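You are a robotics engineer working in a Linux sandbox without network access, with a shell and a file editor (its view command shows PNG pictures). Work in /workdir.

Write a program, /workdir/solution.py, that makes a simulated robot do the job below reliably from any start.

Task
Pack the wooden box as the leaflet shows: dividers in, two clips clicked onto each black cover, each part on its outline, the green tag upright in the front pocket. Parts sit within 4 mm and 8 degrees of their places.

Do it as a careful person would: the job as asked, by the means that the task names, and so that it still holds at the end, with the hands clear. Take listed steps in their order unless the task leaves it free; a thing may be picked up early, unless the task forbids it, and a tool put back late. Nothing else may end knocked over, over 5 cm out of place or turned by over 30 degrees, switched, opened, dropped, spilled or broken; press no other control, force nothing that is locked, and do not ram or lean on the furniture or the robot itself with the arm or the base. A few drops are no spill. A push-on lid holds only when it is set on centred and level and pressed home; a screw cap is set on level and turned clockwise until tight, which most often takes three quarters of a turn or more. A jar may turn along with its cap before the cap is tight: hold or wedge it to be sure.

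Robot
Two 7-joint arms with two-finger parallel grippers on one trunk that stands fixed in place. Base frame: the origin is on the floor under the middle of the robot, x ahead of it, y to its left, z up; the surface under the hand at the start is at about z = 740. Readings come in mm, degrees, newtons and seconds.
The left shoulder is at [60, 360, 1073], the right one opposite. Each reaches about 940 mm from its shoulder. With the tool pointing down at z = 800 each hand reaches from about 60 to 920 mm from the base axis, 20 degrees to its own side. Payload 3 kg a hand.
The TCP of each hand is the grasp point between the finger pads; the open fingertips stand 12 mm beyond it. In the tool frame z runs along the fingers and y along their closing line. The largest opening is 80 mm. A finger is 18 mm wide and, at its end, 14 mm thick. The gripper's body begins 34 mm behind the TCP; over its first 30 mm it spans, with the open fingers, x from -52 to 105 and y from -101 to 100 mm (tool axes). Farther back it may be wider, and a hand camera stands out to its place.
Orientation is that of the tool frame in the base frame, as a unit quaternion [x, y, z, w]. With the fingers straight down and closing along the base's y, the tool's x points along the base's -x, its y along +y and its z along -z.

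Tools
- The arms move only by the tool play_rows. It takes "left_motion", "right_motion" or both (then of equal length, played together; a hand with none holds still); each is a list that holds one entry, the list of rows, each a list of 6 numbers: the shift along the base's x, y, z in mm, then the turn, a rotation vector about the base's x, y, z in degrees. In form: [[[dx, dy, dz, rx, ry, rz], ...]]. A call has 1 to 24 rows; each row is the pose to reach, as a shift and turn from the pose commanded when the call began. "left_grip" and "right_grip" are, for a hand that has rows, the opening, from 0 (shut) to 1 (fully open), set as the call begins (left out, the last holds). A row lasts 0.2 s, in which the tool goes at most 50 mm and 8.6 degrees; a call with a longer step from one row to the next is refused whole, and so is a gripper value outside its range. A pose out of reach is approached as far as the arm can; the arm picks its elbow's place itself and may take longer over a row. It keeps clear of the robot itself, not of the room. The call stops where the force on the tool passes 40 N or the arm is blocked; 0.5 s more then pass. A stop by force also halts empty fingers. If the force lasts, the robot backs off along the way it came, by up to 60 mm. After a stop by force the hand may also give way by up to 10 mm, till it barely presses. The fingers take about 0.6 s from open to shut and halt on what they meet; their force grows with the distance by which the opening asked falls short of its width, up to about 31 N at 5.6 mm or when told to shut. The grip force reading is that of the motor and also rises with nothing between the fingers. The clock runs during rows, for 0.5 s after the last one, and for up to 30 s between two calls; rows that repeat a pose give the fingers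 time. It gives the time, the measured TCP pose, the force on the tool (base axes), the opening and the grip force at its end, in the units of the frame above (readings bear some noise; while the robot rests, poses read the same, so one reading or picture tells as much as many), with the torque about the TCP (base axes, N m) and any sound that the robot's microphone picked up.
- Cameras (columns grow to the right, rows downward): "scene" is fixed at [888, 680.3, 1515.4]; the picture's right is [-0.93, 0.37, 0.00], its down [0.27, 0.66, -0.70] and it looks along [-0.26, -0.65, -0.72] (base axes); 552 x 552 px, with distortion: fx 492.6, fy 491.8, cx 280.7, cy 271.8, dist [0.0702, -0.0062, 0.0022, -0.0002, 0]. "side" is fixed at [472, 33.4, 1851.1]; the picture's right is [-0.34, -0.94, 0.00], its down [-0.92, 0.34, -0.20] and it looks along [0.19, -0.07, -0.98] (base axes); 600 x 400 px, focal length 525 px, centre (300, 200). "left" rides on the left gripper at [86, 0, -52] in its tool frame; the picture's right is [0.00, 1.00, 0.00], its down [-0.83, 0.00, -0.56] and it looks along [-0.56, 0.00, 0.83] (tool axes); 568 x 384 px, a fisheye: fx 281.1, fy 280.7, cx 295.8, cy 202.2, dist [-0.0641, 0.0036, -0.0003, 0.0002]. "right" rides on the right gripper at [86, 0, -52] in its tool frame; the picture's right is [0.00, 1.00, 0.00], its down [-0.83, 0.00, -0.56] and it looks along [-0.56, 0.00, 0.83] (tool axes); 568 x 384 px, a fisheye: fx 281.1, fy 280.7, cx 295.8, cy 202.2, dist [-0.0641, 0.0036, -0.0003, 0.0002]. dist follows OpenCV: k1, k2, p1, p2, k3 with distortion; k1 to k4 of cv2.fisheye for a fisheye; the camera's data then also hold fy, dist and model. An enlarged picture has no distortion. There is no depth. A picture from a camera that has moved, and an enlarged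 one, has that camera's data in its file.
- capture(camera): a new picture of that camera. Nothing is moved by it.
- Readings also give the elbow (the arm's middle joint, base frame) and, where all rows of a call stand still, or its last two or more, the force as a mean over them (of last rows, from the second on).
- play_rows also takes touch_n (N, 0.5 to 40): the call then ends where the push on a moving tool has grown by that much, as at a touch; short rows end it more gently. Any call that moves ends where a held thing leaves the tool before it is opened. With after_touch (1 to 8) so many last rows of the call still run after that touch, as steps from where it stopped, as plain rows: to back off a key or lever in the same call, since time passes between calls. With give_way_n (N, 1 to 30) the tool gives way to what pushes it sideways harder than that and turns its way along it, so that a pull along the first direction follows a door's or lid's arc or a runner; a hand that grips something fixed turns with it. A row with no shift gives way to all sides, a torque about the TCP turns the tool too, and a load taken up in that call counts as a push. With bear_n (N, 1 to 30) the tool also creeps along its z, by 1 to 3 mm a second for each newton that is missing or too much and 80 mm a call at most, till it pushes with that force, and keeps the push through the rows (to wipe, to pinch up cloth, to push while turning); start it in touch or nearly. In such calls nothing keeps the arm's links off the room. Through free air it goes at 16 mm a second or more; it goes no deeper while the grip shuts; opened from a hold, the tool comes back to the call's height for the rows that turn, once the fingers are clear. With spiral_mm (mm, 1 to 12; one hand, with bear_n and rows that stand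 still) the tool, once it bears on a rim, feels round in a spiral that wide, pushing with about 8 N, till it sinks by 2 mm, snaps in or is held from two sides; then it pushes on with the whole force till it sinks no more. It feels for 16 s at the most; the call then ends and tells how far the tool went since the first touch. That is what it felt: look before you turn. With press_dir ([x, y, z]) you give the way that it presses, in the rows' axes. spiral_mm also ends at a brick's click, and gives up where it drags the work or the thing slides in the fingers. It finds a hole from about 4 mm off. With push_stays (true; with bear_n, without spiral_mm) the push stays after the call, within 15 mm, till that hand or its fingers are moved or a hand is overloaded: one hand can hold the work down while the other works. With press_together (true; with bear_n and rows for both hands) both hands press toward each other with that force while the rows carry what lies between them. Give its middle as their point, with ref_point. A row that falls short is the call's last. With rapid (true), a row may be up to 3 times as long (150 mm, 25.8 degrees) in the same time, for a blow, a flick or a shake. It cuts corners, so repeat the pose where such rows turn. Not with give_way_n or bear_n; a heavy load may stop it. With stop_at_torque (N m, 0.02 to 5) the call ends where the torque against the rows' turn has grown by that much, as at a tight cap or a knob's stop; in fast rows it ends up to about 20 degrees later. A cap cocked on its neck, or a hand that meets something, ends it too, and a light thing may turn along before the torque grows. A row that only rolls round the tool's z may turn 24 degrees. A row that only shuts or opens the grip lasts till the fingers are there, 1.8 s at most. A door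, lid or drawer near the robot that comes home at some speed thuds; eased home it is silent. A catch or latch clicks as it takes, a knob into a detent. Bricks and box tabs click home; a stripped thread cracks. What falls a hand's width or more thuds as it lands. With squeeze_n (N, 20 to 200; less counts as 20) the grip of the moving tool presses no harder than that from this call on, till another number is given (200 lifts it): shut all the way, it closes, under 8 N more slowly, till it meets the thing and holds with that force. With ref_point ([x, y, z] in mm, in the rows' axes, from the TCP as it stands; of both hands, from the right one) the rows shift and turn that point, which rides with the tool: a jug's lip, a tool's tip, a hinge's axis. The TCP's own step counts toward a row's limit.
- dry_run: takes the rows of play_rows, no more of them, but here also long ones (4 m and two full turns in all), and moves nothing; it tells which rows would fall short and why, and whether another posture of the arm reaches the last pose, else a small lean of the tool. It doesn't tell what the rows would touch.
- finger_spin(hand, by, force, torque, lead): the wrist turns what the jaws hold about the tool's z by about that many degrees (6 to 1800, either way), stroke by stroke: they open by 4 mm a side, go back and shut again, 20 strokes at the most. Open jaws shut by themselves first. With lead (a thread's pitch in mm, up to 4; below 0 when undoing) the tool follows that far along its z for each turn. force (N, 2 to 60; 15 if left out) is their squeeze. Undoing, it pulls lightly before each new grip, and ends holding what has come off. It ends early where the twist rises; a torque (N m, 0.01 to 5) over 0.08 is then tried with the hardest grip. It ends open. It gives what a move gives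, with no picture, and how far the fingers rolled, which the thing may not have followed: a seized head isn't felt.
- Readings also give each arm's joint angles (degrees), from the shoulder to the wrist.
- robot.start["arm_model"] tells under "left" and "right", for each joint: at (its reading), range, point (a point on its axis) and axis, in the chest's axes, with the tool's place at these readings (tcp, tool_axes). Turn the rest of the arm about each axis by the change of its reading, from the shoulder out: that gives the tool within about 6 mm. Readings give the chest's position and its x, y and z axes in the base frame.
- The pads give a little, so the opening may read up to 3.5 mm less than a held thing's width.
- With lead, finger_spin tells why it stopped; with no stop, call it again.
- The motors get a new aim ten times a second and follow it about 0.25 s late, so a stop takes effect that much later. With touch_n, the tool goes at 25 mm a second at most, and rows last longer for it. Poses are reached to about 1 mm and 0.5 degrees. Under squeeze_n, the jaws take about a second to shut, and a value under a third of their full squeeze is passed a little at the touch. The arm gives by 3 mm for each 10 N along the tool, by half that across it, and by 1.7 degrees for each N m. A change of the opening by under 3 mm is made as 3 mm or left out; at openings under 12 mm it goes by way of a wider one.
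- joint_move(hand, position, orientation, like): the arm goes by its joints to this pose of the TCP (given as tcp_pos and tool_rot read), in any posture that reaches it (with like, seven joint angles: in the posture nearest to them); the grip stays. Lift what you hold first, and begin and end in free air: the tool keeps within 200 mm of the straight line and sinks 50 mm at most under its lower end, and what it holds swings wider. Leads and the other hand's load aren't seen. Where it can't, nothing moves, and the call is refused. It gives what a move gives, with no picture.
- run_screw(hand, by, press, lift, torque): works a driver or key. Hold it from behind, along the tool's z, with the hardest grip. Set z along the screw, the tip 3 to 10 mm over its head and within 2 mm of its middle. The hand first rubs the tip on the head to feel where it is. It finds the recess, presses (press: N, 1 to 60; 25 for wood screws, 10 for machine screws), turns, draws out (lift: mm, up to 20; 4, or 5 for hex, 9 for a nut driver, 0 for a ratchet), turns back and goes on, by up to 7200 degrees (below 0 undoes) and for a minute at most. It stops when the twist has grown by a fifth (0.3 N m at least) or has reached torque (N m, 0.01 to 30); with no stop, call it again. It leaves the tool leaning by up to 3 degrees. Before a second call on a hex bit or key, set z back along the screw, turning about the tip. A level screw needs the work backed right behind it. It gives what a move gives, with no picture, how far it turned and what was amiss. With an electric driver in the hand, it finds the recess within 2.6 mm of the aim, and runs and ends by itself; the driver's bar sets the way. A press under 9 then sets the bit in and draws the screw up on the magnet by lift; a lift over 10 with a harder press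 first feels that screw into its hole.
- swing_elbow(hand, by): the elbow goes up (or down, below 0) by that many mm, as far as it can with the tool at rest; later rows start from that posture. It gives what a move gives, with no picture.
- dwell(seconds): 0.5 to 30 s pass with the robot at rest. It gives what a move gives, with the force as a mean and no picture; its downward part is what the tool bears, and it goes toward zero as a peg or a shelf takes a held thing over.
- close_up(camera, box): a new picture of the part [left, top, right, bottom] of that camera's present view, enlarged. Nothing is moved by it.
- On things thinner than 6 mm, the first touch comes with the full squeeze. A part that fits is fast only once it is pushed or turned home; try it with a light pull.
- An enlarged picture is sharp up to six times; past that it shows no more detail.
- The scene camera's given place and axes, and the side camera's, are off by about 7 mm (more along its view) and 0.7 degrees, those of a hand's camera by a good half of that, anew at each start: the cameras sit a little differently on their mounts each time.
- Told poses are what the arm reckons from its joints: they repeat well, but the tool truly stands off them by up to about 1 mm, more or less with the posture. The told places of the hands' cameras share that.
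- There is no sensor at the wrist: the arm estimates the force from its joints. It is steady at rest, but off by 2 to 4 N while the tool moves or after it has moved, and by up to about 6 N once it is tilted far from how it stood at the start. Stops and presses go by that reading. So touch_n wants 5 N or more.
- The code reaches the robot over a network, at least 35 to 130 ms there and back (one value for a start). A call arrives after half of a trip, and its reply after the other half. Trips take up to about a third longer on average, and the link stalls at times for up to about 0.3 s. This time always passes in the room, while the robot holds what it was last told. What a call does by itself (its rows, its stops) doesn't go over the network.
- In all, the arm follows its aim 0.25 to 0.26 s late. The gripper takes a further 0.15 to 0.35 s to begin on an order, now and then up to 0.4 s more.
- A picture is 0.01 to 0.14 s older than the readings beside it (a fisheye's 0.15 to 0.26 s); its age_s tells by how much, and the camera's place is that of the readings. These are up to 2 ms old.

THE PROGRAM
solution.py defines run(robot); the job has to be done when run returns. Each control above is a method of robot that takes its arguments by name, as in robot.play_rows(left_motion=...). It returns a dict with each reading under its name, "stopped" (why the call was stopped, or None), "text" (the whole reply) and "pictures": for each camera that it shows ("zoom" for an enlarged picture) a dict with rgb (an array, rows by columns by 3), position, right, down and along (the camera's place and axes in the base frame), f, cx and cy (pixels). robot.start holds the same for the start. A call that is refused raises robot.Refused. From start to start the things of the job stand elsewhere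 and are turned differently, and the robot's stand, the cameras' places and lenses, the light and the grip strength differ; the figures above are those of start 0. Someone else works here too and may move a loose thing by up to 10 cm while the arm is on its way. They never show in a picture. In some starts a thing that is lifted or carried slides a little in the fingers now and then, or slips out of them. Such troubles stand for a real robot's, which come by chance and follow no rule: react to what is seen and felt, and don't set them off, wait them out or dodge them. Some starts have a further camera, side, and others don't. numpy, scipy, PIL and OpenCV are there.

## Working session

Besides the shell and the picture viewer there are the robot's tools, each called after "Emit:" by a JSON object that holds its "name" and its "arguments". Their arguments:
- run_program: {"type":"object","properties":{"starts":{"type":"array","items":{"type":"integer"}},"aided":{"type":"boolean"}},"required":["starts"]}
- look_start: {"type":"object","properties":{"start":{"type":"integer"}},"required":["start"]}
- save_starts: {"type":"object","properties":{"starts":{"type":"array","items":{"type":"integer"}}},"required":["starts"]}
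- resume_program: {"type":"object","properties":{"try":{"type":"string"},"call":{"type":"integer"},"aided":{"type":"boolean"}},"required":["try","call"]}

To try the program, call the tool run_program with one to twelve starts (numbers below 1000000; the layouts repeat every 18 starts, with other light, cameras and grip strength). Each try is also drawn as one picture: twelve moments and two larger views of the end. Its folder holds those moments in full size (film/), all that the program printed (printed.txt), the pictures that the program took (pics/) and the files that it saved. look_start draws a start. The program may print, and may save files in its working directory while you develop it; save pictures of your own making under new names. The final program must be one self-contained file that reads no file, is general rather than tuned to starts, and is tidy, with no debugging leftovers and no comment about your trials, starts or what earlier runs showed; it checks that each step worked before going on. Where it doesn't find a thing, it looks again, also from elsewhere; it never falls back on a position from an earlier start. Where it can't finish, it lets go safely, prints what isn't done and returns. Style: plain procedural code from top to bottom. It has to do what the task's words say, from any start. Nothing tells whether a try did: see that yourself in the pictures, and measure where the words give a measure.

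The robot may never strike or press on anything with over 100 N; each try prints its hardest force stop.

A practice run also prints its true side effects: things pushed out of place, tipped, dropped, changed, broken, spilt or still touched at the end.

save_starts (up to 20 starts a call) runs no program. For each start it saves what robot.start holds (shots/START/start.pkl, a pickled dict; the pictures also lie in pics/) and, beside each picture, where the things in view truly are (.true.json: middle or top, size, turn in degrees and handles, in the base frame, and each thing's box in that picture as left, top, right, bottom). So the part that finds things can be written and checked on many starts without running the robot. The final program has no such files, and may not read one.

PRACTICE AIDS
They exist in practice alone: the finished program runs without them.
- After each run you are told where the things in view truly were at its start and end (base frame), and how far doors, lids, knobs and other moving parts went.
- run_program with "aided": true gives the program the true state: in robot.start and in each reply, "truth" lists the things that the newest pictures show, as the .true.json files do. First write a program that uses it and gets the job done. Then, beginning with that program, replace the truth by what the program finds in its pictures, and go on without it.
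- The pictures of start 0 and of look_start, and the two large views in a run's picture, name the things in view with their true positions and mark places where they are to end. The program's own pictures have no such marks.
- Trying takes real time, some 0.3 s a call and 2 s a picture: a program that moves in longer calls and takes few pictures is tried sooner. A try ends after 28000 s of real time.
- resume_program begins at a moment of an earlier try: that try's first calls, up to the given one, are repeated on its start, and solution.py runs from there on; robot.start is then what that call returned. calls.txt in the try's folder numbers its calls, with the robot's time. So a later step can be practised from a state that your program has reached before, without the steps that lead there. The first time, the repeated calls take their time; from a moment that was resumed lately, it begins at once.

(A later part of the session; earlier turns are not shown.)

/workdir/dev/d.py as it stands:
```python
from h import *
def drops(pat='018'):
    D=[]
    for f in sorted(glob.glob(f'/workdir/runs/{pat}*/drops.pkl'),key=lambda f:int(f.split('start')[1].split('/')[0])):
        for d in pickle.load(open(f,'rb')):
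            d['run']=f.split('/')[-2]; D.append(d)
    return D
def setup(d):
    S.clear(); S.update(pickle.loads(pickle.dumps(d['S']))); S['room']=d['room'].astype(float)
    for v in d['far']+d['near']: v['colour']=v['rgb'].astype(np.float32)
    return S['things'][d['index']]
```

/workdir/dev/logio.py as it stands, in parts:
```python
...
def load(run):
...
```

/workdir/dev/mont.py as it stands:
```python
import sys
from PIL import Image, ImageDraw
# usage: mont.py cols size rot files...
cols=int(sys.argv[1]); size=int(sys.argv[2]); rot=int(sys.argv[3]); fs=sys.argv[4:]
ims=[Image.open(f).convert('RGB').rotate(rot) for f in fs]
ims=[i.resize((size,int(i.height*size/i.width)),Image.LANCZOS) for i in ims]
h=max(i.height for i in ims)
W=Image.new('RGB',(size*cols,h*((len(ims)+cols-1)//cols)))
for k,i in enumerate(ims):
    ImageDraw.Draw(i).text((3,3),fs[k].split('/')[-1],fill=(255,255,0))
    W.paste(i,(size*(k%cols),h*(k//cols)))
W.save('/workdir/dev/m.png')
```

```bash
cd /workdir; grep -v " press \|anyhow\| box \[" runs/019_start142/notes.txt | sed 's/stopped in row \([0-9]*\) ([a-z ]*): the force on the tool changed by as much.*tool got/touch r\1/; s/ \[[^][]*, [^][]*, [^][]*, [^][]*, [^][]*, [^][]*, [^][]*\]$//' | awk -F'[# ]' '($2>=630 && $2<=860) || ($2>=985 && $2<=1060) || ($2>=1112 && $2<=1200) || $2>=1327' | cut -c1-140 | head -120
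```

```text
#630 measure bezel [1.2 -0.5 -0.2] 0.71 1.00 True
#630 CHECK bezel [0.3 1.3 0.0] -0.16
#630 == job tag left 0 8 0 [784.7 205.3] [541.5 -282.9] True False 18.85
#634 measure tag [0.1 -0.2 -0.6] 0.88 1.00 True
#639 take tag left 0.03 59.20 2.20
#641 stop left stopped in row 12 (left hand): the held thing left the tool; the commanded pose is now the measured one [664.0 -34.8 875.1] f
#641 LOST tag [664.8 -34.7 813.3]
#659 FOUND tag 0.77 [691.2 86.5 774.9] 0.51
#659 == job tag right 0 0 0 [691.5 86.4] [541.1 -283.3] True False 8.23
#664 measure tag [-0.4 0.9 0.2] 0.85 1.00 True
#669 take tag right 0.18 63.10 1.30
#672 in hand tag [-0.2 -1.9 -0.2 0.2 -0.0 0.9] 0.36 0.50 14.96
#678 stop right touch r17 [541.0 -282.8 839.2] for [541.3 -283.8 824.0]
#679 stop right touch r5 [541.1 -282.8 839.2] for [541.3 -283.8 824.0]
#679 put tag right 18.20 2.10
#682 in hand tag [6.9 -0.1 -1.9 0.3 2.2 0.4] 0.33 0.51 7.61
#688 stop right touch r7 [546.3 -283.3 856.3] for [546.0 -283.9 822.5]
#689 stop right touch r5 [545.8 -283.3 856.2] for [546.1 -283.7 832.9]
#689 put tag right 36.89 1.90
#692 in hand tag [-0.1 -0.1 -0.0 0.2 -0.1 0.2] 0.36 0.66 1.73
#698 stop right touch r8 [545.3 -284.8 856.3] for [545.2 -284.5 822.5]
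#699 stop right touch r6 [545.3 -284.9 856.3] for [545.2 -284.6 832.9]
#699 put tag right 36.99 2.30
#702 in hand tag [-0.0 0.1 0.1 0.0 -0.0 0.4] 0.47 0.67 1.01
#707 stop right touch r12 [622.1 34.0 818.0] for [621.9 34.8 808.8]
#708 stop right touch r7 [621.6 34.5 818.0] for [621.9 34.8 808.8]
#708 put tag right 12.56 -0.30
#729 FOUND tag 0.75 [622.6 35.9 788.3] 0.45
#729 == job tag right 0 0 0 [622.6 36.2] [533.7 -282.8] True False 6.38
#734 measure tag [0.1 -0.4 0.1] 0.80 1.00 True
#739 take tag right 0.56 63.10 1.00
#742 in hand tag [0.2 -1.5 0.2 0.1 0.0 0.6] 0.25 0.48 9.19
#749 put tag right -0.20 0.80
#756 measure tag [1.1 -2.5 -0.0] 0.58 1.00 False
#759 measure tag [-6.9 1.6 -0.2] 0.65 1.00 False
#762 measure tag [3.0 -3.2 -0.6] 0.53 1.00 False
#778 FOUND tag 0.74 [533.2 -282.7 770.3] 0.71
#778 CHECK tag [0.4 -7.7 -21.7] -0.20
#778 == job tag right 0 0 0 [533.5 -283.0] [541.1 -283.7] True False 21.04
#782 measure tag [-1.9 1.5 -0.8] 0.85 1.00 True
#787 take tag right 0.13 63.10 -1.30
#790 in hand tag [5.0 0.1 -0.3 0.1 2.6 -0.2] 0.44 0.69 5.47
#796 stop right touch r8 [545.1 -284.2 857.2] for [544.0 -283.7 824.4]
#797 stop right touch r5 [544.6 -284.0 857.2] for [544.3 -283.8 833.8]
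#797 put tag right 36.38 1.00
#800 in hand tag [-0.3 0.0 -0.0 -0.0 -0.2 -0.1] 0.67 0.65 0.77
#806 stop right touch r7 [542.2 -283.7 857.3] for [541.1 -283.8 823.9]
#807 stop right touch r5 [542.3 -283.7 857.3] for [541.4 -283.8 834.2]
#807 put tag right 36.53 1.00
#810 in hand tag [0.1 -0.0 0.0 0.0 0.0 0.0] 0.67 0.67 0.30
#816 stop right touch r7 [543.8 -283.8 857.4] for [542.8 -283.8 824.2]
#817 stop right touch r5 [543.8 -283.7 857.5] for [543.1 -283.8 834.4]
#817 put tag right 36.71 0.90
#820 in hand tag [-0.1 0.1 3.3 -0.1 -0.5 0.3] 0.42 0.65 3.27
#825 stop right touch r12 [621.4 32.4 822.8] for [621.5 31.8 814.0]
#826 stop right touch r6 [621.2 32.7 822.8] for [621.5 31.8 814.0]
#826 put tag right 12.71 0.70
#847 FOUND tag 0.74 [621.7 35.6 788.6] 0.66
#847 == job tag right 0 0 0 [621.6 36.0] [541.0 -283.0] True False 6.49
#848 stop left stopped in row 22 (left hand): the arm was blocked; the commanded pose is now the measured one [492.6 388.9 1040.0] for [470.
#852 measure tag [-0.4 -1.3 0.4] 0.84 1.00 True
#857 take tag right 0.59 63.10 0.70
#860 in hand tag [5.6 0.1 -1.9 0.1 2.5 0.3] 0.48 0.65 6.43
#989 way up tag 1.12 0.28
#989 FOUND tag 0.70 [618.4 -19.9 752.8] 88.87
#989 == drag tag right [93.0 -0.0 0.0] [618.4 -19.9 777.5] [-93.7 53.7 0.0]
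#990 stop left stopped in row 2 (left hand): the arm was blocked (forearm on something outside); the commanded pose is now the measured one 
#996 felt -5.65 1.10
#998 stop left stopped in row 2 (left hand): the arm was blocked (forearm on something outside); the commanded pose is now the measured one 
#1006 stop left stopped in row 3 (left hand): the arm was blocked (forearm on something outside); the commanded pose is now the measured one
#1015 way up tag 1.12 0.28
#1015 FOUND tag 0.69 [618.4 -19.9 752.2] 89.78
#1016 stop left stopped in row 3 (left hand): the arm was blocked (forearm on something outside); the commanded pose is now the measured one
#1026 way up tag 0.28 1.16
#1026 FOUND tag 0.75 [619.3 -19.5 751.9] 89.79
#1026 == drag tag right [93.4 -0.0 0.0] [619.3 -19.5 775.7] [-78.0 44.8 0.0]
#1027 stop left stopped in row 3 (left hand): the arm was blocked (forearm on something outside); the commanded pose is now the measured one
#1034 felt -5.50 1.30
#1036 stop left stopped in row 3 (left hand): the arm was blocked (forearm on something outside); the commanded pose is now the measured one
#1044 stop left stopped in row 2 (left hand): the arm was blocked (forearm on something outside); the commanded pose is now the measured one
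#1053 way up tag 0.26 1.12
#1053 FOUND tag 0.71 [618.4 -20.1 752.3] 89.12
#1053 == drag tag right [107.8 -0.0 0.0] [618.4 -20.1 776.6] [-98.9 56.8 0.0]
#1054 stop left stopped in row 3 (left hand): the arm was blocked; the commanded pose is now the measured one [473.4 428.0 1042.8] for [470.
#1060 felt -6.16 0.70
#1112 way up tag 0.33 1.22
#1112 FOUND tag 0.73 [617.7 -22.4 743.2] 89.29
#1112 == drag tag right [81.5 -0.0 0.0] [619.1 -13.5 758.3] [-119.0 15.4 0.0]
#1119 stop right touch r15 [620.1 -12.9 755.7] for [621.5 -15.0 753.0]
#1120 felt -2.53 7.00
#1139 way up tag 0.23 1.23
#1139 FOUND tag 0.89 [522.3 -8.8 742.0] 90.00
#1139 == job tag right 2 0 0 [554.0 -13.2] [620.7 29.5] False True 69.10
#1149 take tag right -1.80 58.70 1.10
#1163 handover [0.4 -0.0 -0.2 -0.0 0.0 -0.1] 59.20 [-0.1, 1.5, 1.8]
#1168 in hand tag [-0.4 0.2 -0.1 0.5 -0.2 0.3] 0.40 0.80 2.58
#1173 stop left touch r11 [620.2 29.2 821.7] for [620.0 29.9 810.4]
#1174 stop left touch r7 [620.5 29.5 821.7] for [620.0 29.9 810.4]
#1174 put tag left 14.79 3.60
#1196 way up tag 1.16 0.12
#1196 FOUND tag 0.89 [641.1 55.5 758.6] 90.23
#1196 == job tag left 4 0 0 [641.1 23.5] [552.0 32.9] False False 168.87
#1327 way up tag 0.90 0.16
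#1327 FOUND tag 0.87 [532.7 36.4 742.0] 90.00
#1327 == job tag right 2 0 0 [564.4 31.5] [620.7 29.5] False True 67.75
#1328 stop left stopped in row 18 (left hand): the arm was blocked (forearm on something outside); the commanded pose is now the measured on
#1338 take tag right -1.80 58.70 0.30
#1352 handover [0.1 0.3 -0.3 0.0 -0.1 0.3] 59.20 [-1.3, 0.4, 2.0]
#1357 in hand tag [-0.4 -0.5 -0.3 0.6 -0.1 -0.4] 0.39 0.93 2.63
#1362 stop left touch r11 [620.4 29.4 820.6] for [621.1 29.1 809.4]
#1363 stop left touch r5 [620.5 29.3 820.6] for [621.1 29.1 809.4]
#1363 put tag left 13.60 3.10
#1367 stop left stopped in row 22 (left hand): the arm was blocked; the commanded pose is now the measured one [491.3 379.4 1039.8] for [470
#1385 way up tag 1.22 0.15
#1385 FOUND tag 0.92 [620.0 58.9 762.5] 90.00
#1385 == job tag right 2 0 0 [620.0 26.9] [620.7 29.5] False True 63.22
#1386 stop left stopped in row 19 (left hand): the arm was blocked (forearm on something outside); the commanded pose is now the measured on
#1388 stop right stopped in row 5 (left hand): the arm was blocked (forearm on something outside); the commanded pose is now the measured on
#1397 take tag right -1.90 58.70 1.20
#1411 handover [-0.2 -0.2 0.1 0.4 -0.1 0.1] 59.20 [-1.2, 1.5, 2.8]
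```

```bash
cd /workdir; cat dev/logio.py dev/lg.py; grep "blocked" runs/019_start1*/notes.txt | cut -c1-300 | awk 'NR<4 || NR%6==0'; cd runs/019_start142;  python ../../dev/mont.py 3 500 0 o0659_FOUND.jpg o0672_inhand.jpg o1168_inhand.jpg o1357_inhand.jpg o0989_FOUND.jpg o1385_FOUND.jpg
```

```text
import pickle, cv2, numpy as np, glob
def load(run):
    fs=glob.glob(f'/workdir/runs/{run}/log.pkl') or glob.glob(f'/workdir/runs/{run}*/log.pkl'); assert len(fs)==1,fs
    out=[]
    with open(fs[0],'rb') as f:
        while True:
            try: n,kw,r=pickle.load(f)
            except Exception: break
            for v in r.get('pictures',{}).values(): v['rgb']=cv2.imdecode(v['rgb'],cv2.IMREAD_COLOR)
            out.append((n,kw,r))
    return out
import sys; sys.path.insert(0,'/workdir/dev')
from logio import load
import numpy as np
from scipy.spatial.transform import Rotation
np.set_printoptions(precision=1,suppress=True,linewidth=220)
L=load(sys.argv[1]); a,b=int(sys.argv[2]),int(sys.argv[3]); h=sys.argv[4]
for i in range(a,min(b+1,len(L))):
    n,kw,r=L[i]
    if h+'_tcp_pos' not in r: print(i,n,r.get('refused','')); continue
    rows=kw.get(h+'_motion',[[[0]*6]])[0]
    e=Rotation.from_matrix(Rotation.from_quat(r[h+'_tool_rot']).as_matrix()@np.diag([-1.,1,-1])).as_euler('ZYX',degrees=True)
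    print(i,'%.1f'%r['clock'],len(rows),np.array(rows[-1][:3]),{k[:7]:round(v,2) for k,v in kw.items() if 'motion' not in k and not isinstance(v,(str,list))} or '',np.array(r[h+'_tcp_pos']),e,'F',np.array(r[h+'_contact_force']),'w',r[h+'_width'],r.get('heard',''),(r['stopped'] or '')[:30])
runs/019_start142/notes.txt:#848 stop left stopped in row 22 (left hand): the arm was blocked; the commanded pose is now the measured one [492.6 388.9 1040.0] for [470.0 440.0 1040.0] [78.5, -49.8, -70.7, 132.5, -42.6, 82.3, 37.6]
runs/019_start142/notes.txt:#900 stop left stopped in row 2 (left hand): the arm was blocked; the commanded pose is now the measured one [491.2 390.6 1040.3] for [470.0 440.0 1040.0] [77.9, -49.6, -70.4, 132.8, -42.4, 82.3, 37.2]
runs/019_start142/notes.txt:#919 stop left stopped in row 19 (left hand): the arm was blocked (forearm on something outside); the commanded pose is now the measured one [535.4 293.1 1040.2] for [470.0 440.0 1040.0] [99.6, -58.6, -75.6, 125.8, -50.9, 84.6, 64.5]
runs/019_start142/notes.txt:#990 stop left stopped in row 2 (left hand): the arm was blocked (forearm on something outside); the commanded pose is now the measured one [523.8 308.1 1041.2] for [470.0 440.0 1040.0] [96.0, -58.2, -74.0, 127.9, -50.4, 85.2, 59.6]
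runs/019_start142/notes.txt:#1044 stop left stopped in row 2 (left hand): the arm was blocked (forearm on something outside); the commanded pose is now the measured one [489.0 390.5 1042.3] for [470.0 440.0 1040.0] [75.5, -46.5, -69.0, 133.6, -40.2, 80.3, 33.6]
runs/019_start142/notes.txt:#1309 stop left stopped in row 2 (left hand): the arm was blocked; the commanded pose is now the measured one [537.3 313.9 1041.4] for [470.0 440.0 1040.0] [96.4, -55.4, -75.8, 125.9, -48.8, 83.0, 59.2]
runs/019_start142/notes.txt:#1478 stop left stopped in row 4 (left hand): the arm was blocked; the commanded pose is now the measured one [482.2 401.6 1041.6] for [470.0 440.0 1040.0] [75.6, -49.7, -68.7, 134.0, -43.8, 83.7, 22.8]
```

View /workdir/dev/m.png

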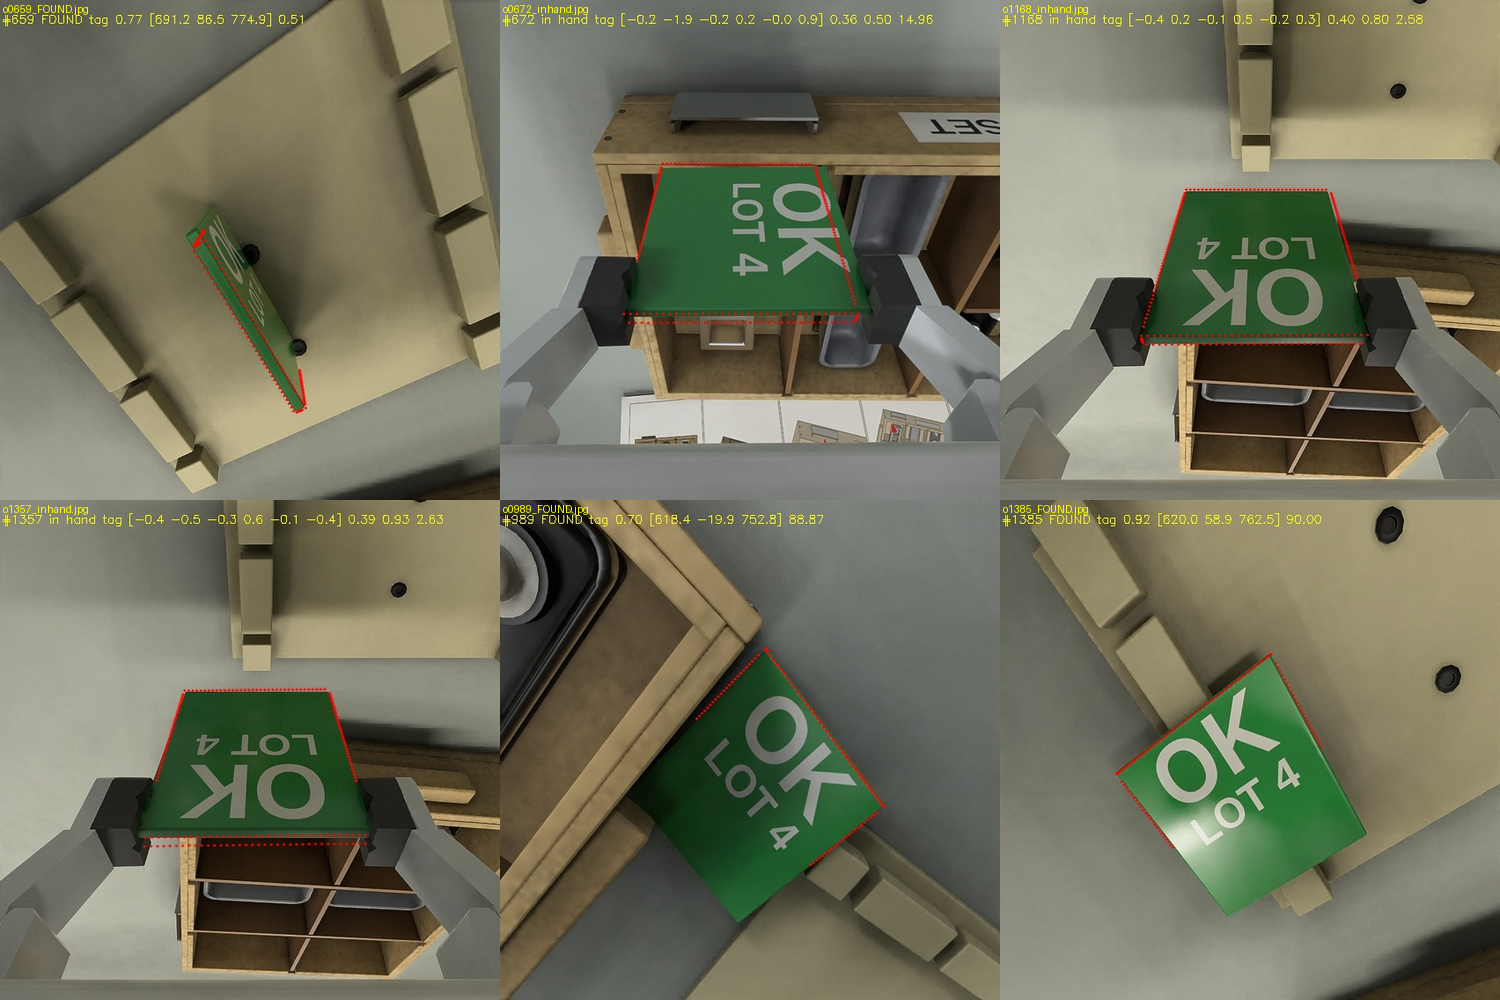

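```bash
cd /workdir/dev; cat > el.py <<'E'
import sys,glob,pickle,numpy as np
def rows(run):
    with open(run+'/log.pkl','rb') as f:
        while True:
            try: n,kw,r=pickle.load(f)
            except Exception: return
            r.pop('pictures',None); yield n,kw,r
if __name__=='__main__':
  for run in sorted(sum([glob.glob('/workdir/runs/'+a+'*') for a in sys.argv[1:]],[])):
    L=[r for n,kw,r in rows(run) if 'left_elbow' in r]
    out=run.split('/')[-1]
    for h,s in(('left',1),('right',-1)):
        E=np.array([r[h+'_elbow'] for r in L]); J=np.array([r[h+'_joint angles'] for r in L]); i=np.argmax(E[:,1]*s); k=np.argmin(E[:,1]*s)
        out+=' | %s out %4d @%4d in %4d zmin %4d end y%4d j6 %3d..%3d j7 %4d..%4d'%(h[0],E[i,1]*s,i,E[k,1]*s,E[:,2].min(),E[-1,1]*s,J[:,5].min(),J[:,5].max(),J[:,6].min(),J[:,6].max())
    print(out)
E
python el.py 016 019
```

```text
016_start126 | l out  427 @ 435 in  160 zmin 1099 end y 412 j6   8.. 82 j7 -168..  44 | r out  454 @ 523 in  187 zmin 1084 end y 318 j6  12.. 81 j7 -131..  46
016_start127 | l out  545 @ 422 in  239 zmin 1130 end y 545 j6  10.. 82 j7 -156..  43 | r out  395 @ 410 in  142 zmin 1131 end y 395 j6  12.. 81 j7 -149..  42
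016_start128 | l out  493 @ 280 in  140 zmin 1078 end y 294 j6  14.. 87 j7 -115..  44 | r out  398 @ 336 in  210 zmin 1113 end y 362 j6  40.. 86 j7  -75..  42
016_start129 | l out  428 @ 576 in  110 zmin 1078 end y 428 j6  15.. 90 j7 -177..  49 | r out  473 @ 444 in  110 zmin 1055 end y 305 j6 -18.. 88 j7  -85..  44
016_start130 | l out  511 @ 437 in  128 zmin 1069 end y 320 j6  14.. 90 j7 -101..  63 | r out  388 @  22 in  156 zmin 1062 end y 368 j6  22.. 82 j7 -125..  43
016_start131 | l out  415 @  77 in  131 zmin 1100 end y 343 j6  12.. 88 j7  -88..  42 | r out  412 @ 391 in  188 zmin 1126 end y 275 j6  13.. 86 j7 -114..  42
016_start132 | l out  411 @  53 in  190 zmin 1103 end y 393 j6  13.. 82 j7 -124..  43 | r out  399 @ 423 in  155 zmin 1056 end y 346 j6  17.. 89 j7 -136..  70
016_start133 | l out  432 @ 363 in  204 zmin 1123 end y 328 j6   3.. 87 j7  -76..  45 | r out  417 @ 161 in  181 zmin 1175 end y 355 j6  17.. 88 j7  -76..  66
016_start134 | l out  436 @ 454 in  193 zmin 1098 end y 327 j6   9.. 81 j7 -156..  43 | r out  484 @ 422 in  216 zmin 1072 end y 324 j6   5.. 82 j7 -126..  71
016_start135 | l out  397 @ 420 in  144 zmin 1096 end y 397 j6  11.. 91 j7 -123..  41 | r out  444 @ 418 in  181 zmin 1088 end y 442 j6  11.. 81 j7 -150..  41
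016_start136 | l out  446 @ 242 in  155 zmin 1092 end y 370 j6  16.. 88 j7 -113..  48 | r out  486 @ 435 in  244 zmin 1071 end y 315 j6   4.. 81 j7 -143..  46
016_start137 | l out  390 @ 292 in  171 zmin 1121 end y 354 j6  13.. 81 j7 -135..  49 | r out  419 @ 397 in  225 zmin 1127 end y 378 j6  11.. 81 j7  -73..  49
019_start138 | l out  405 @ 476 in  170 zmin 1116 end y 405 j6   3.. 82 j7 -146..  43 | r out  403 @ 153 in  158 zmin 1066 end y 395 j6  13.. 81 j7 -125..  42
019_start139 | l out  387 @ 316 in  170 zmin 1096 end y 342 j6  18.. 83 j7 -131..  53 | r out  422 @ 361 in  211 zmin 1122 end y 361 j6   5.. 81 j7 -123..  41
019_start140 | l out  483 @ 490 in  146 zmin 1173 end y 483 j6  14.. 85 j7 -177..  58 | r out  614 @ 417 in  180 zmin 1044 end y 497 j6  32.. 97 j7 -174..  95
019_start141 | l out  454 @ 205 in  136 zmin 1089 end y 229 j6  17.. 82 j7 -122..  43 | r out  526 @ 917 in  186 zmin 1099 end y 516 j6   9.. 88 j7 -163..  95
019_start142 | l out  622 @1076 in  134 zmin 1064 end y 578 j6  23.. 94 j7 -178.. 118 | r out  602 @  93 in  115 zmin 1101 end y 223 j6   8.. 90 j7 -180..  87
019_start143 | l out  617 @1082 in  100 zmin 1028 end y 617 j6  29.. 97 j7 -191..  38 | r out  430 @ 126 in  136 zmin 1140 end y 279 j6  12.. 88 j7 -109..  42
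```

```bash
cd /workdir/dev; cat > el2.py <<'E'
import sys; from el import *
from scipy.spatial.transform import Rotation
L=list(rows('/workdir/runs/'+sys.argv[1])); h=sys.argv[4]; last=None
for i in range(int(sys.argv[2]),int(sys.argv[3])):
    n,kw,r=L[i]
    if h+'_elbow' not in r or r[h+'_elbow']==last: continue
    last=r[h+'_elbow']; e=Rotation.from_matrix(Rotation.from_quat(r[h+'_tool_rot']).as_matrix()@np.diag([-1.,1,-1])).as_euler('ZYX',degrees=True)
    print(i,np.rint(r[h+'_tcp_pos']).astype(int),np.rint(e).astype(int),'elbow',np.rint(last).astype(int),np.rint(r[h+'_joint angles']).astype(int))
E
python el2.py 019_start142 828 850 left; python el2.py 019_start140 400 470 right | head -12;  python - <<'E'
import pickle
s=pickle.load(open('/workdir/shots/0/start.pkl','rb'))
print(s['arm_model']['left']['range'],s['arm_model']['right']['range'])
E
```

```text
828 [ 470  440 1040] [ 0 10  0] elbow [  46  511 1362] [ 56 -32 -61 136 -28  74  14]
833 [ 470  440 1040] [ 0 10  0] elbow [  47  511 1362] [ 56 -32 -61 136 -28  74  13]
835 [ 470  440 1040] [ 0 10  0] elbow [  46  511 1362] [ 56 -32 -61 136 -28  74  13]
837 [ 470  440 1040] [ 0 10  0] elbow [  47  511 1362] [ 56 -32 -61 136 -28  74  13]
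838 [ 470  440 1040] [ 0 10  0] elbow [  46  511 1362] [ 56 -32 -61 136 -28  74  13]
839 [ 563  147 1040] [-159    2    0] elbow [ 235  492 1315] [ 121  -41  -86  119  -46   70 -104]
840 [593  54 881] [150   0   0] elbow [ 345  442 1210] [ 149  -60 -107  108  -65   66 -143]
842 [603   8 881] [-125    0    0] elbow [ 348  384 1225] [ 160  -55 -116  101  -56   62  -60]
844 [652  16 882] [-35   0   0] elbow [ 358  372 1207] [ 164  -58 -119   92  -55   65   24]
846 [645  64 881] [50  0  0] elbow [ 338  390 1242] [ 160  -50 -124  100  -48   58  105]
848 [ 493  389 1040] [6 9 0] elbow [  91  595 1298] [ 78 -50 -71 132 -43  82  38]
400 [ 469 -440 1040] [ 0 10  0] elbow [  47 -516 1360] [-122   33  118  136  -29   75   14]
456 [ 470 -440 1040] [ 0 10  0] elbow [  47 -516 1359] [-122   33  118  136  -29   75   14]
457 [ 470 -440 1040] [ 0 10  0] elbow [  47 -516 1360] [-122   33  118  136  -29   75   14]
458 [ 470 -440 1040] [ 0 10  0] elbow [  47 -516 1359] [-122   33  118  136  -29   75   14]
467 [ 893 -234  879] [ 36 -16  -5] elbow [ 383 -379 1116] [-14  72  48  51 -50  56 -12]
468 [ 894 -234  832] [ 36 -16  -5] elbow [ 386 -373 1090] [-13  76  46  49 -50  53 -12]
[[-164.0, 164.0], [-99.0, 99.0], [-164.0, 164.0], [6.0, 174.0], [-164.0, 164.0], [-33.0, 179.0], [-209.0, 119.0]] [[-164.0, 164.0], [-99.0, 99.0], [-164.0, 164.0], [6.0, 174.0], [-164.0, 164.0], [-33.0, 179.0], [-209.0, 119.0]]
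```

```bash
cd /workdir; grep -v " press \|anyhow\| box \[" runs/019_start143/notes.txt | sed 's/stopped in row \([0-9]*\) ([a-z ]*): the force on the tool changed by as much.*tool got/touch r\1/; s/ \[[^][]*, [^][]*, [^][]*, [^][]*, [^][]*, [^][]*, [^][]*\]$//' | awk -F'[# ]' '($2>=300)' | cut -c1-120 | head -64
```

```text
#309 measure clip [-1.8 -1.0 0.0] 0.92 1.00 True
#309 CHECK clip [-1.8 -1.1 0.0] 0.00
#313 measure cover [-1.7 -1.4 0.2] 0.75 0.96 True
#313 CHECK cover [-0.8 -4.1 -0.0] -0.01
#313 == job cover right 0 0 0 [487.6 -294.0] [488.6 -289.9] True False 13.05
#316 measure cover [-0.2 0.3 0.2] 0.53 0.83 True
#320 take cover right 0.40 10.10 1.20
#327 put cover right 0.50 -0.20
#334 measure cover [0.7 -1.2 0.1] 0.72 1.00 True
#334 CHECK cover [0.7 -1.2 0.0] 0.08
#334 == job clip left 0 0 0 [584.2 193.5] [492.4 -205.0] True False 11.91
#339 measure clip [0.3 0.8 -0.0] 0.92 1.00 True
#343 take clip left 0.30 10.80 -1.40
#345 stop left None [517.6 -91.8 844.1] for [481.2 -248.6 843.4]
#346 in hand clip [-0.1 0.6 0.2 -0.0 -0.0 0.0] 0.97 0.97 0.35
#348 measure cover [0.0 0.0 0.0] 0.00 0.00 False
#349 stop left None [517.7 -91.3 853.0] for [479.6 -248.0 853.6]
#350 in hand clip [-0.3 -0.0 0.3 -0.0 -0.0 -0.0] 0.82 0.82 0.35
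#352 measure cover [0.0 0.0 -0.0] 0.00 0.00 False
#353 stop left None [517.9 -91.0 864.2] for [479.5 -247.2 863.9]
#354 in hand clip [-0.3 0.0 0.2 -0.0 0.0 0.0] 0.91 0.91 0.20
#356 measure cover [0.0 0.0 0.0] 0.00 0.00 False
#358 in hand clip [-0.1 0.0 0.1 -0.0 -0.0 0.0] 0.94 0.94 0.13
#364 put clip left -0.35 0.60
#367 == job clip left 0 0 0 [520.0 -38.1] [491.1 -204.1] True False 12.03
#370 measure clip [0.1 1.3 0.0] 0.78 1.00 True
#374 take clip left -0.40 10.80 1.00
#376 stop left None [508.9 -94.0 843.2] for [479.4 -247.6 843.4]
#377 in hand clip [-0.8 0.4 -0.1 -0.0 -0.0 0.0] 1.00 1.00 0.10
#379 measure cover [-0.0 -0.0 -0.0] 0.00 0.00 False
#380 stop left None [508.8 -93.8 853.1] for [479.3 -247.0 853.3]
#381 in hand clip [-0.2 0.1 0.2 -0.1 -0.0 0.0] 0.89 0.87 0.20
#383 measure cover [0.0 -0.0 0.0] 0.00 0.00 False
#384 stop left None [508.5 -93.6 864.0] for [479.1 -246.2 863.5]
#385 in hand clip [-0.1 0.0 0.1 -0.0 0.0 -0.0] 1.00 1.00 0.08
#387 measure cover [0.2 -0.0 0.1] 0.86 0.05 False
#389 in hand clip [-0.1 0.0 0.1 -0.0 0.0 0.0] 1.00 1.00 0.09
#395 put clip left 0.09 -0.30
#398 == job clip left 0 0 0 [520.0 -38.1] [491.0 -204.1] True False 12.03
#401 measure clip [0.1 1.5 0.0] 0.76 1.00 True
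#405 take clip left 0.10 10.80 0.90
#407 stop left None [507.8 -94.2 842.3] for [479.3 -247.6 843.4]
#408 in hand clip [-0.5 0.4 0.2 0.0 -0.0 0.0] 1.00 1.00 0.21
#410 measure cover [0.0 0.0 -0.0] 0.00 0.00 False
#411 stop left None [508.0 -94.0 854.1] for [479.0 -247.3 853.6]
#412 in hand clip [-0.3 0.0 0.3 0.0 0.0 -0.0] 0.92 0.92 0.30
#414 measure cover [0.0 -0.0 -0.0] 0.00 0.00 False
#415 stop left None [508.7 -94.7 863.9] for [478.9 -246.7 863.8]
#416 in hand clip [-0.2 0.1 0.2 -0.0 0.0 0.0] 1.00 1.00 0.17
#418 measure cover [0.4 -0.0 0.1] 0.87 0.05 False
#420 in hand clip [-0.2 0.0 0.1 -0.0 -0.0 -0.0] 0.97 0.97 0.14
#426 put clip left -0.01 1.50
#429 == job clip left 0 0 0 [520.0 -37.9] [491.1 -203.9] True False 12.03
#432 measure clip [-0.4 1.1 0.0] 0.80 1.00 True
#436 take clip left -0.60 10.80 1.10
#438 stop left None [508.1 -94.5 843.7] for [479.4 -247.3 843.4]
#439 in hand clip [-1.2 0.5 -0.4 -0.0 0.0 -0.0] 1.00 1.00 0.42
#441 measure cover [0.0 0.0 -0.0] 0.00 0.00 False
#442 stop left None [508.4 -94.9 852.4] for [479.4 -246.3 853.0]
#443 in hand clip [-0.4 0.0 0.2 -0.0 0.0 -0.0] 0.92 0.92 0.16
#445 measure cover [0.0 0.0 -0.0] 0.00 0.00 False
#446 stop left None [508.2 -94.8 863.6] for [479.3 -245.8 863.1]
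#447 in hand clip [-0.0 0.0 0.1 -0.0 0.0 -0.0] 1.00 1.00 0.08
#449 measure cover [0.2 -0.0 0.0] 0.76 0.06 False
```

```bash
cd /workdir/dev; python el2.py 019_start143 60 350 left | awk 'NR%3==0' | tail -32; python - <<'E'
from el import *
L=list(rows('/workdir/runs/019_start143'))
print(L[345][2]['text'][:700])
E
grep "== job\|LOST\|FOUND" ../runs/019_start143/notes.txt | head -14 | cut -c1-110
```

```text
196 [ 470  440 1041] [ 0 10  0] elbow [  52  408 1396] [ 22 -17 -31 138 -10  68  -2]
232 [ 470  440 1040] [ 0 10  0] elbow [  53  408 1396] [ 22 -17 -31 138 -10  68  -2]
237 [ 470  440 1040] [ 0 10  0] elbow [  52  408 1396] [ 22 -17 -31 138 -10  68  -2]
241 [499 109 868] [-121    0    0] elbow [ 139  199 1346] [  86   23  -54  134   32   36 -113]
247 [ 470  441 1040] [ 0 10  0] elbow [  91  235 1373] [ 108   28 -123  137   21   70  -29]
341 [584 194 784] [-102    0    0] elbow [ 314  460 1252] [ 145  -47 -130  121  -58   42  -47]
345 [518 -92 844] [-103    0    0] elbow [ 386  369 1053] [164 -94 -90 100 -94  90 -20]
clock: 659.7
left_tcp_pos: [517.6, -91.8, 844.1]
left_tool_rot: [0.785, 0.62, 0.001, 0.001]
left_contact_force: [0.0, -0.1, -1.2]
left_torque: [-0.09, -0.02, -0.07]
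left_width: 10.8
left_gripper_force: 26.0
left_joint angles: [163.7, -93.6, -90.2, 100.3, -93.7, 90.4, -19.5]
left_elbow: [385.8, 368.8, 1052.9]
left hand out of reach, approached as far as the arm can: row 14 (row 14: joint 1 at its end (1 is at the shoulder); short by 5.0 mm and 0.0 degrees)
right_tcp_pos: [469.8, -439.4, 1039.9]
right_tool_rot: [0.002, 0.996, -0.001, -0.089]
right_contact_force: [-1.9, -1.2, 0.2]
right_torque: [0.0, -0.18, -0.15]
right_width: 79.9
right_gripper_force: 0.1
right_joint angles: [-57.7, -20.9, 45.
#46 == job long right 0 0 0 [694.7 29.3] [585.2 -237.4] True False 7.07
#74 == job short right 0 0 0 [695.3 74.5] [537.5 -235.8] True False 7.03
#100 == job short right 0 0 0 [692.7 120.9] [633.8 -239.7] True False 6.81
#128 == job cover right 0 0 0 [759.8 -441.0] [488.7 -289.9] True False 11.06
#153 == job cover right 0 0 9 [604.9 -419.0] [492.8 -179.4] True False 26.68
#179 == job clip right 0 0 0 [506.8 128.2] [489.5 -315.5] True False 11.50
#224 == job clip right 0 0 0 [535.1 189.0] [490.9 -267.4] True False 12.02
#246 FOUND clip 0.73 [516.0 139.2 752.0] 0.00
#246 == job clip right 0 0 0 [516.0 139.2] [492.2 -256.8] True False 11.58
#313 == job cover right 0 0 0 [487.6 -294.0] [488.6 -289.9] True False 13.05
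#334 == job clip left 0 0 0 [584.2 193.5] [492.4 -205.0] True False 11.91
#367 == job clip left 0 0 0 [520.0 -38.1] [491.1 -204.1] True False 12.03
#398 == job clip left 0 0 0 [520.0 -38.1] [491.0 -204.1] True False 12.03
#429 == job clip left 0 0 0 [520.0 -37.9] [491.1 -203.9] True False 12.03
```

```bash
cd /workdir/dev; python - <<'E'
from el import *
for run in sorted(glob.glob('/workdir/runs/016*')+glob.glob('/workdir/runs/019*')):
    L=[r for n,kw,r in rows(run) if 'left_elbow' in r]; out=run[-8:]
    for h,s in(('left',1),('right',-1)):
        J=np.array([r[h+'_joint angles'] for r in L]); E=np.array([r[h+'_elbow'] for r in L]); P=np.array([r[h+'_tcp_pos'] for r in L])+[0,0,207]
        sh=np.array([60,360*s,1073]); a=P-sh; a/=np.linalg.norm(a,axis=1)[:,None]; side=np.cross([0,0,1],a); side/=np.linalg.norm(side,axis=1)[:,None]; up=np.cross(a,side)
        sw=np.degrees(np.arctan2(((E-sh)*side).sum(1),((E-sh)*up).sum(1)))*s
        out+=' | %s j1 %4d..%4d j3 %4d..%4d swivel %3d..%3d'%(h[0],J[:,0].min(),J[:,0].max(),J[:,2].min(),J[:,2].max(),sw.min(),sw.max())
    print(out)
E
```

```text
start126 | l j1  -19..  49 j3  -32..  24 swivel -16.. 24 | r j1  -37..  31 j3  -10..  47 swivel  -9.. 43
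start127 | l j1 -128..  22 j3   -8.. 124 swivel  -3.. 61 | r j1   -4..  54 j3  -46..  23 swivel -32.. 12
start128 | l j1  -51..  34 j3   -4..  52 swivel -13.. 54 | r j1  -10..  31 j3  -15..  19 swivel  -3.. 11
start129 | l j1   -9..  48 j3  -39..  20 swivel -46.. 21 | r j1  -50..  48 j3  -20..  41 swivel -12.. 52
start130 | l j1  -57..  39 j3   -5..  68 swivel -15.. 53 | r j1   -4..  37 j3  -18..  28 swivel -22.. 27
start131 | l j1  -22..  42 j3  -13..  23 swivel  -8.. 21 | r j1  -18..  33 j3  -15..  45 swivel  -2.. 39
start132 | l j1  -18..  35 j3  -22..  31 swivel  -9.. 23 | r j1  -26..  36 j3  -24..  40 swivel -27.. 26
start133 | l j1  -32..  26 j3   -4..  29 swivel  -6.. 26 | r j1   -4..  47 j3  -37..  18 swivel -17.. 11
start134 | l j1  -45..  31 j3  -13..  50 swivel -10.. 36 | r j1  -38..  31 j3  -33..  39 swivel -39.. 35
start135 | l j1  -16..  46 j3  -24..  23 swivel -82.. 18 | r j1   -7..  49 j3  -45..  20 swivel -32.. 16
start136 | l j1  -31..  41 j3  -10..  32 swivel  -1.. 23 | r j1  -63..  32 j3  -15..  54 swivel -10.. 60
start137 | l j1  -14..  34 j3  -18..  25 swivel -10.. 19 | r j1  -12..  30 j3  -13..  23 swivel  -4.. 15
start138 | l j1  -15..  45 j3  -29..  26 swivel -16.. 18 | r j1  -10..  49 j3  -38..  22 swivel -24.. 14
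start139 | l j1  -23..  35 j3  -23..  28 swivel -15.. 21 | r j1  -11..  34 j3  -15..  33 swivel -10.. 23
start140 | l j1  -33..  58 j3  -56..  30 swivel -23.. 25 | r j1 -126..  33 j3  -18.. 121 swivel -19.. 80
start141 | l j1 -138..  29 j3  -12.. 136 swivel -55.. 36 | r j1 -123..  30 j3  -10.. 118 swivel  -9.. 60
start142 | l j1  -25.. 163 j3 -123..  53 swivel -84.. 86 | r j1 -138..  82 j3 -140.. 145 swivel -50.. 61
start143 | l j1   -4.. 164 j3 -130..  18 swivel -130.. 98 | r j1  -57..  39 j3    0..  47 swivel -15.. 38
```

```bash
cd /workdir/dev; cat h.py; cat ed.py; sed -n 1,30p t13.py
```

```text
import sys,glob,time
sys.path.insert(0,'/workdir/dev')
from logio import load
import numpy as np
np.set_printoptions(precision=2,suppress=True,linewidth=200)
for f in sorted(glob.glob('/workdir/src/*.py')): exec(compile(open(f).read(),f,'exec'))
def init(L):
    st=L[0][2]
    S.clear()
    S.update(read=st,aim={},heard='',box=None,things=[],rack=[],stand=[],load=None,lens={h:st['pictures'][h] for h in SIDE},shoulder={h:np.array(st['arm_model'][h]['point'][0])+st['chest position'] for h in SIDE})
    S['told mount']={h:np.linalg.inv(tool_pose(h))@told_camera(st['pictures'][h]) for h in SIDE}
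    S['mount']={h:m.copy() for h,m in S['told mount'].items()}
def views(run):
    L=load(run); init(L); V=[]
    for i,(n,kw,r) in enumerate(L):
        if 'left_tcp_pos' in r: S['read']=r
        if n in('capture','close_up') and kw['camera'] in SIDE:
            v=view_of(kw['camera'],r['pictures']['zoom' if n=='close_up' else kw['camera']]); v['call']=i; v['kw']=kw; v['truth']=r.get('truth'); v['width']=width(kw['camera']); V.append(v)
    return L,V
def truth(run):
    import json
    s=int(run.split('start')[1])%18; T={}
    for f in glob.glob(f'/workdir/shots/{s}/pics/*.true.json'):
        for t in json.load(open(f))['things']: T[(t['name'],tuple(t['centre']))]=t
    return list(T.values())
def save(ims,cols,size=None,name='m'):
    ims=[np.clip(i,0,255).astype(np.uint8) for i in ims]
    ims=[np.dstack([i]*3) if i.ndim==2 else i for i in ims]
    if size: ims=[cv2.resize(i,(size,int(i.shape[0]*size/i.shape[1])),interpolation=cv2.INTER_AREA) for i in ims]
    h=max(i.shape[0] for i in ims); w=max(i.shape[1] for i in ims)
    W=np.zeros((h*((len(ims)+cols-1)//cols),w*cols,3),np.uint8)
    for k,i in enumerate(ims): W[h*(k//cols):h*(k//cols)+i.shape[0],w*(k%cols):w*(k%cols)+i.shape[1]]=i
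    cv2.imwrite(f'/workdir/dev/{name}.png',W[...,::-1])
RUNS=['012_start%d'%s for s in(1,2,3,4,5,6,8,11,14,16)]

def draw(view,kind,pose,im=None,col=(255,0,0),k=1):
    if im is None: im=cv2.resize(view['rgb'],None,fx=k,fy=k,interpolation=cv2.INTER_CUBIC)
    e=edges_of(kind,pose,eye(view)); P=placed(pose,e[:,:3]); P=P[sees(view,P)]
    for u in project(view,P): cv2.circle(im,tuple(np.rint(((u+0.5)*k-0.5)*16).astype(int).tolist()),12,col,-1,cv2.LINE_AA,4)
    return im
def crop(view,im,p,span,k=1,size=300):
    u=project(view,p)*k; r=view['f']*span/2/np.linalg.norm(eye(view)-p)*k
    M=np.array([[2*r/size,0,u[0]-r],[0,2*r/size,u[1]-r]])
    return cv2.warpAffine(im,M,(size,size),flags=cv2.INTER_LINEAR|cv2.WARP_INVERSE_MAP)
NAMES={'wooden set box':'box','long divider':'long','short divider':'short','green lot tag':'tag','black trim cover':'cover','grey pull cup':'cup','silver switch bezel':'bezel','white cover clip':'clip'}
def tpose(t):
    k=NAMES.get(t['name'])
    if k=='box': return pose_at([*t['centre'][:2],750],t['yaw'])@pose_at([0,4.5,0])
    return pose_at([*t['centre'][:2],t['foot_top_z'][0]],t['yaw'])
def six(P): return np.r_[P[:3,3],Rotation.from_matrix(P[:3,:3]).as_rotvec(degrees=True)]
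def plot(curves,w=1400,h=380,step=1):
    im=np.full((h,w,3),255,np.uint8); X=np.concatenate([c[0] for c in curves]); Y=np.concatenate([c[1] for c in curves])
    fx=lambda x:(x-X.min())/(np.ptp(X))*(w-40)+20; fy=lambda y:h-25-(y-Y.min())/np.ptp(Y)*(h-35)
    for t in np.arange(np.ceil(X.min()),X.max(),step):
        cv2.line(im,(int(fx(t)),0),(int(fx(t)),h-20),(220,220,220)); cv2.putText(im,'%g'%t,(int(fx(t))-8,h-5),0,0.35,(0,0,0))
    cols=[(200,0,0),(0,150,0),(0,0,220),(200,120,0),(150,0,150),(0,150,150),(0,0,0)]
    for k,(x,y) in enumerate(curves): cv2.polylines(im,[np.c_[fx(x),fy(y)].astype(np.int32)],False,cols[k%7],1,cv2.LINE_AA)
    return im
import pickle
note=lambda *a,**k:None
def fits(run,kinds=None):
    L=load(run); init(L); out=[]; f=open(f'/workdir/runs/{run}/fits.pkl','rb')
    while True:
        try: d=pickle.load(f)
        except EOFError: break
        if kinds and d['kind'] not in kinds: continue
        n,kw,r=L[d['n']]
        if n not in('capture','close_up'): continue
        pic=r['pictures']['zoom' if n=='close_up' else kw['camera']]
        d['view']=dict(pic,hand=d['hand'],tool=d['tool'],blocks=d['blocks'],colour=pic['rgb'].astype(np.float32)); d['run']=run; out.append(d)
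    return out
def refit(d,pose=None,spread=None,search=True):
    S.update(d['S']); S['mount']=dict(S['mount'])
    return align(d['kind'],d['pose'] if pose is None else pose,[d['view']],d['spread'] if spread is None else spread,d['frame'],search=search)
def rect(d,pose,z,half=(30,56),pitch=0.2):
    S.update(d['S']); g=grid(-np.array(half),half,pitch); v=d['view']
    im=sample(v['colour'],project(v,placed(pose,np.dstack([g,np.full(g.shape[:2],z)]))))
    im=np.ascontiguousarray((255*(im/255)**0.7).astype(np.uint8))
    e=edges_of(d['kind'],pose,eye(v)); e=e[np.abs(e[:,2]-z)<1.1]
    for u in (e[:,:2]+half)/pitch: cv2.circle(im,tuple(np.rint(u*16).astype(int).tolist()),14,(255,0,0),-1,cv2.LINE_AA,4)
    return im
def fits_t(run,kinds=None):
    """fits with the true pose of the nearest thing of that kind"""
    F=fits(run,kinds); L=load(run)
    for d in F:
        T=[t for t in (L[d['n']][2].get('truth') or []) if NAMES.get(t['name'])==d['kind']]
        if T:
            t=min(T,key=lambda t:np.linalg.norm(np.array(t['centre'][:2])-d['out'][0][:2,3])); d['t']=t; d['true']=tpose(t)
    return [d for d in F if 'true' in d]
def err(d,pose):
    """error of the thing's middle in the tool's x,y and base z; yaw"""
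    k=d['kind']; mid=placed(pose,[0,0,SIZE[k][2]/2]) if k!='box' else pose[:3,3]; tm=np.array(d['t']['centre']) if k!='box' else d['true'][:3,3]
    e=mid-tm; return np.r_[e@d['tool'][:3,:2],e[2],wrap(yaw_of(pose)-d['t']['yaw'],180) if k!='clip' else 0]
def sub(f,a,b,n=1):
    f='/workdir/'+f; s=open(f).read(); assert a in s,(f,a); open(f,'w').write(s.replace(a,b) if n==0 else s.replace(a,b,n))
def between(f,a,b,new):
    f='/workdir/'+f; s=open(f).read(); i=s.index(a); j=len(s) if b is None else s.index(b,i+1); open(f,'w').write(s[:i]+new+s[j:])
from d import *
import h
from multiprocessing import Pool
D=drops(*sys.argv[3:4]); R=pickle.load(open(sys.argv[2] if len(sys.argv)>2 else '/tmp/res_near.pkl','rb'))
def describe(p):
    return '%s g%d p%d r%d %s c%d'%(p['hand'][0].upper(),p['key'][1],p['pitch'],p['roll'],'direct' if 'direct' in p else ('over>%s g%d '%(p['meeting'][0][0][0].upper(),p['meeting'][0][1]) if 'meeting' in p else 'aside')+'(%d,%d)'%tuple(p['end'][:2,3]),p['cost'])
def one(i):
    d=D[i]; thing=setup(d); k=d['kind']; c=np.array(d['t']['centre']); t0=time.time(); out='%d %s tilt %d z %d box %s:'%(i,k,d['t']['tilt'],c[2],within(S['box'],c)[:2].round())
    S['things']=[t for t in S['things'] if t is thing or not t.get('gone')]
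    thing['pose']=R[i]['near'][0][1]
    step=[s for s in steps_left() if STEPS[s][0]==k][0]
    try: goal=goal_of(step)
    except ValueError: goal=S['box']@seat_of(step)
    for it in range(5):
        p=plan([thing],goal)
        if p:
            out+=' | '+describe(p); thing['pose']=p['end']
            if 'direct' in p: break
        else:
            w=plan_drag(thing)
            if not w: out+=' | NONE'; break
            out+=' | drag %s %s %s'%(w[0][0].upper(),angles(w[0],w[1]).round(),w[2][:2].round()); thing['pose']=shifted(thing['pose'],w[2])
    return out+' %.0fs'%(time.time()-t0),it
if __name__=='__main__':
    cv2.setNumThreads(1); I=eval(sys.argv[1]); n=0
    with Pool(2) as P:
        for o,it in P.imap(one,I):
            if it or 'NONE' in o or len(I)<20 or ' r0' not in o: print(o,flush=True)
            else: n+=1
    print(n,'direct')
```

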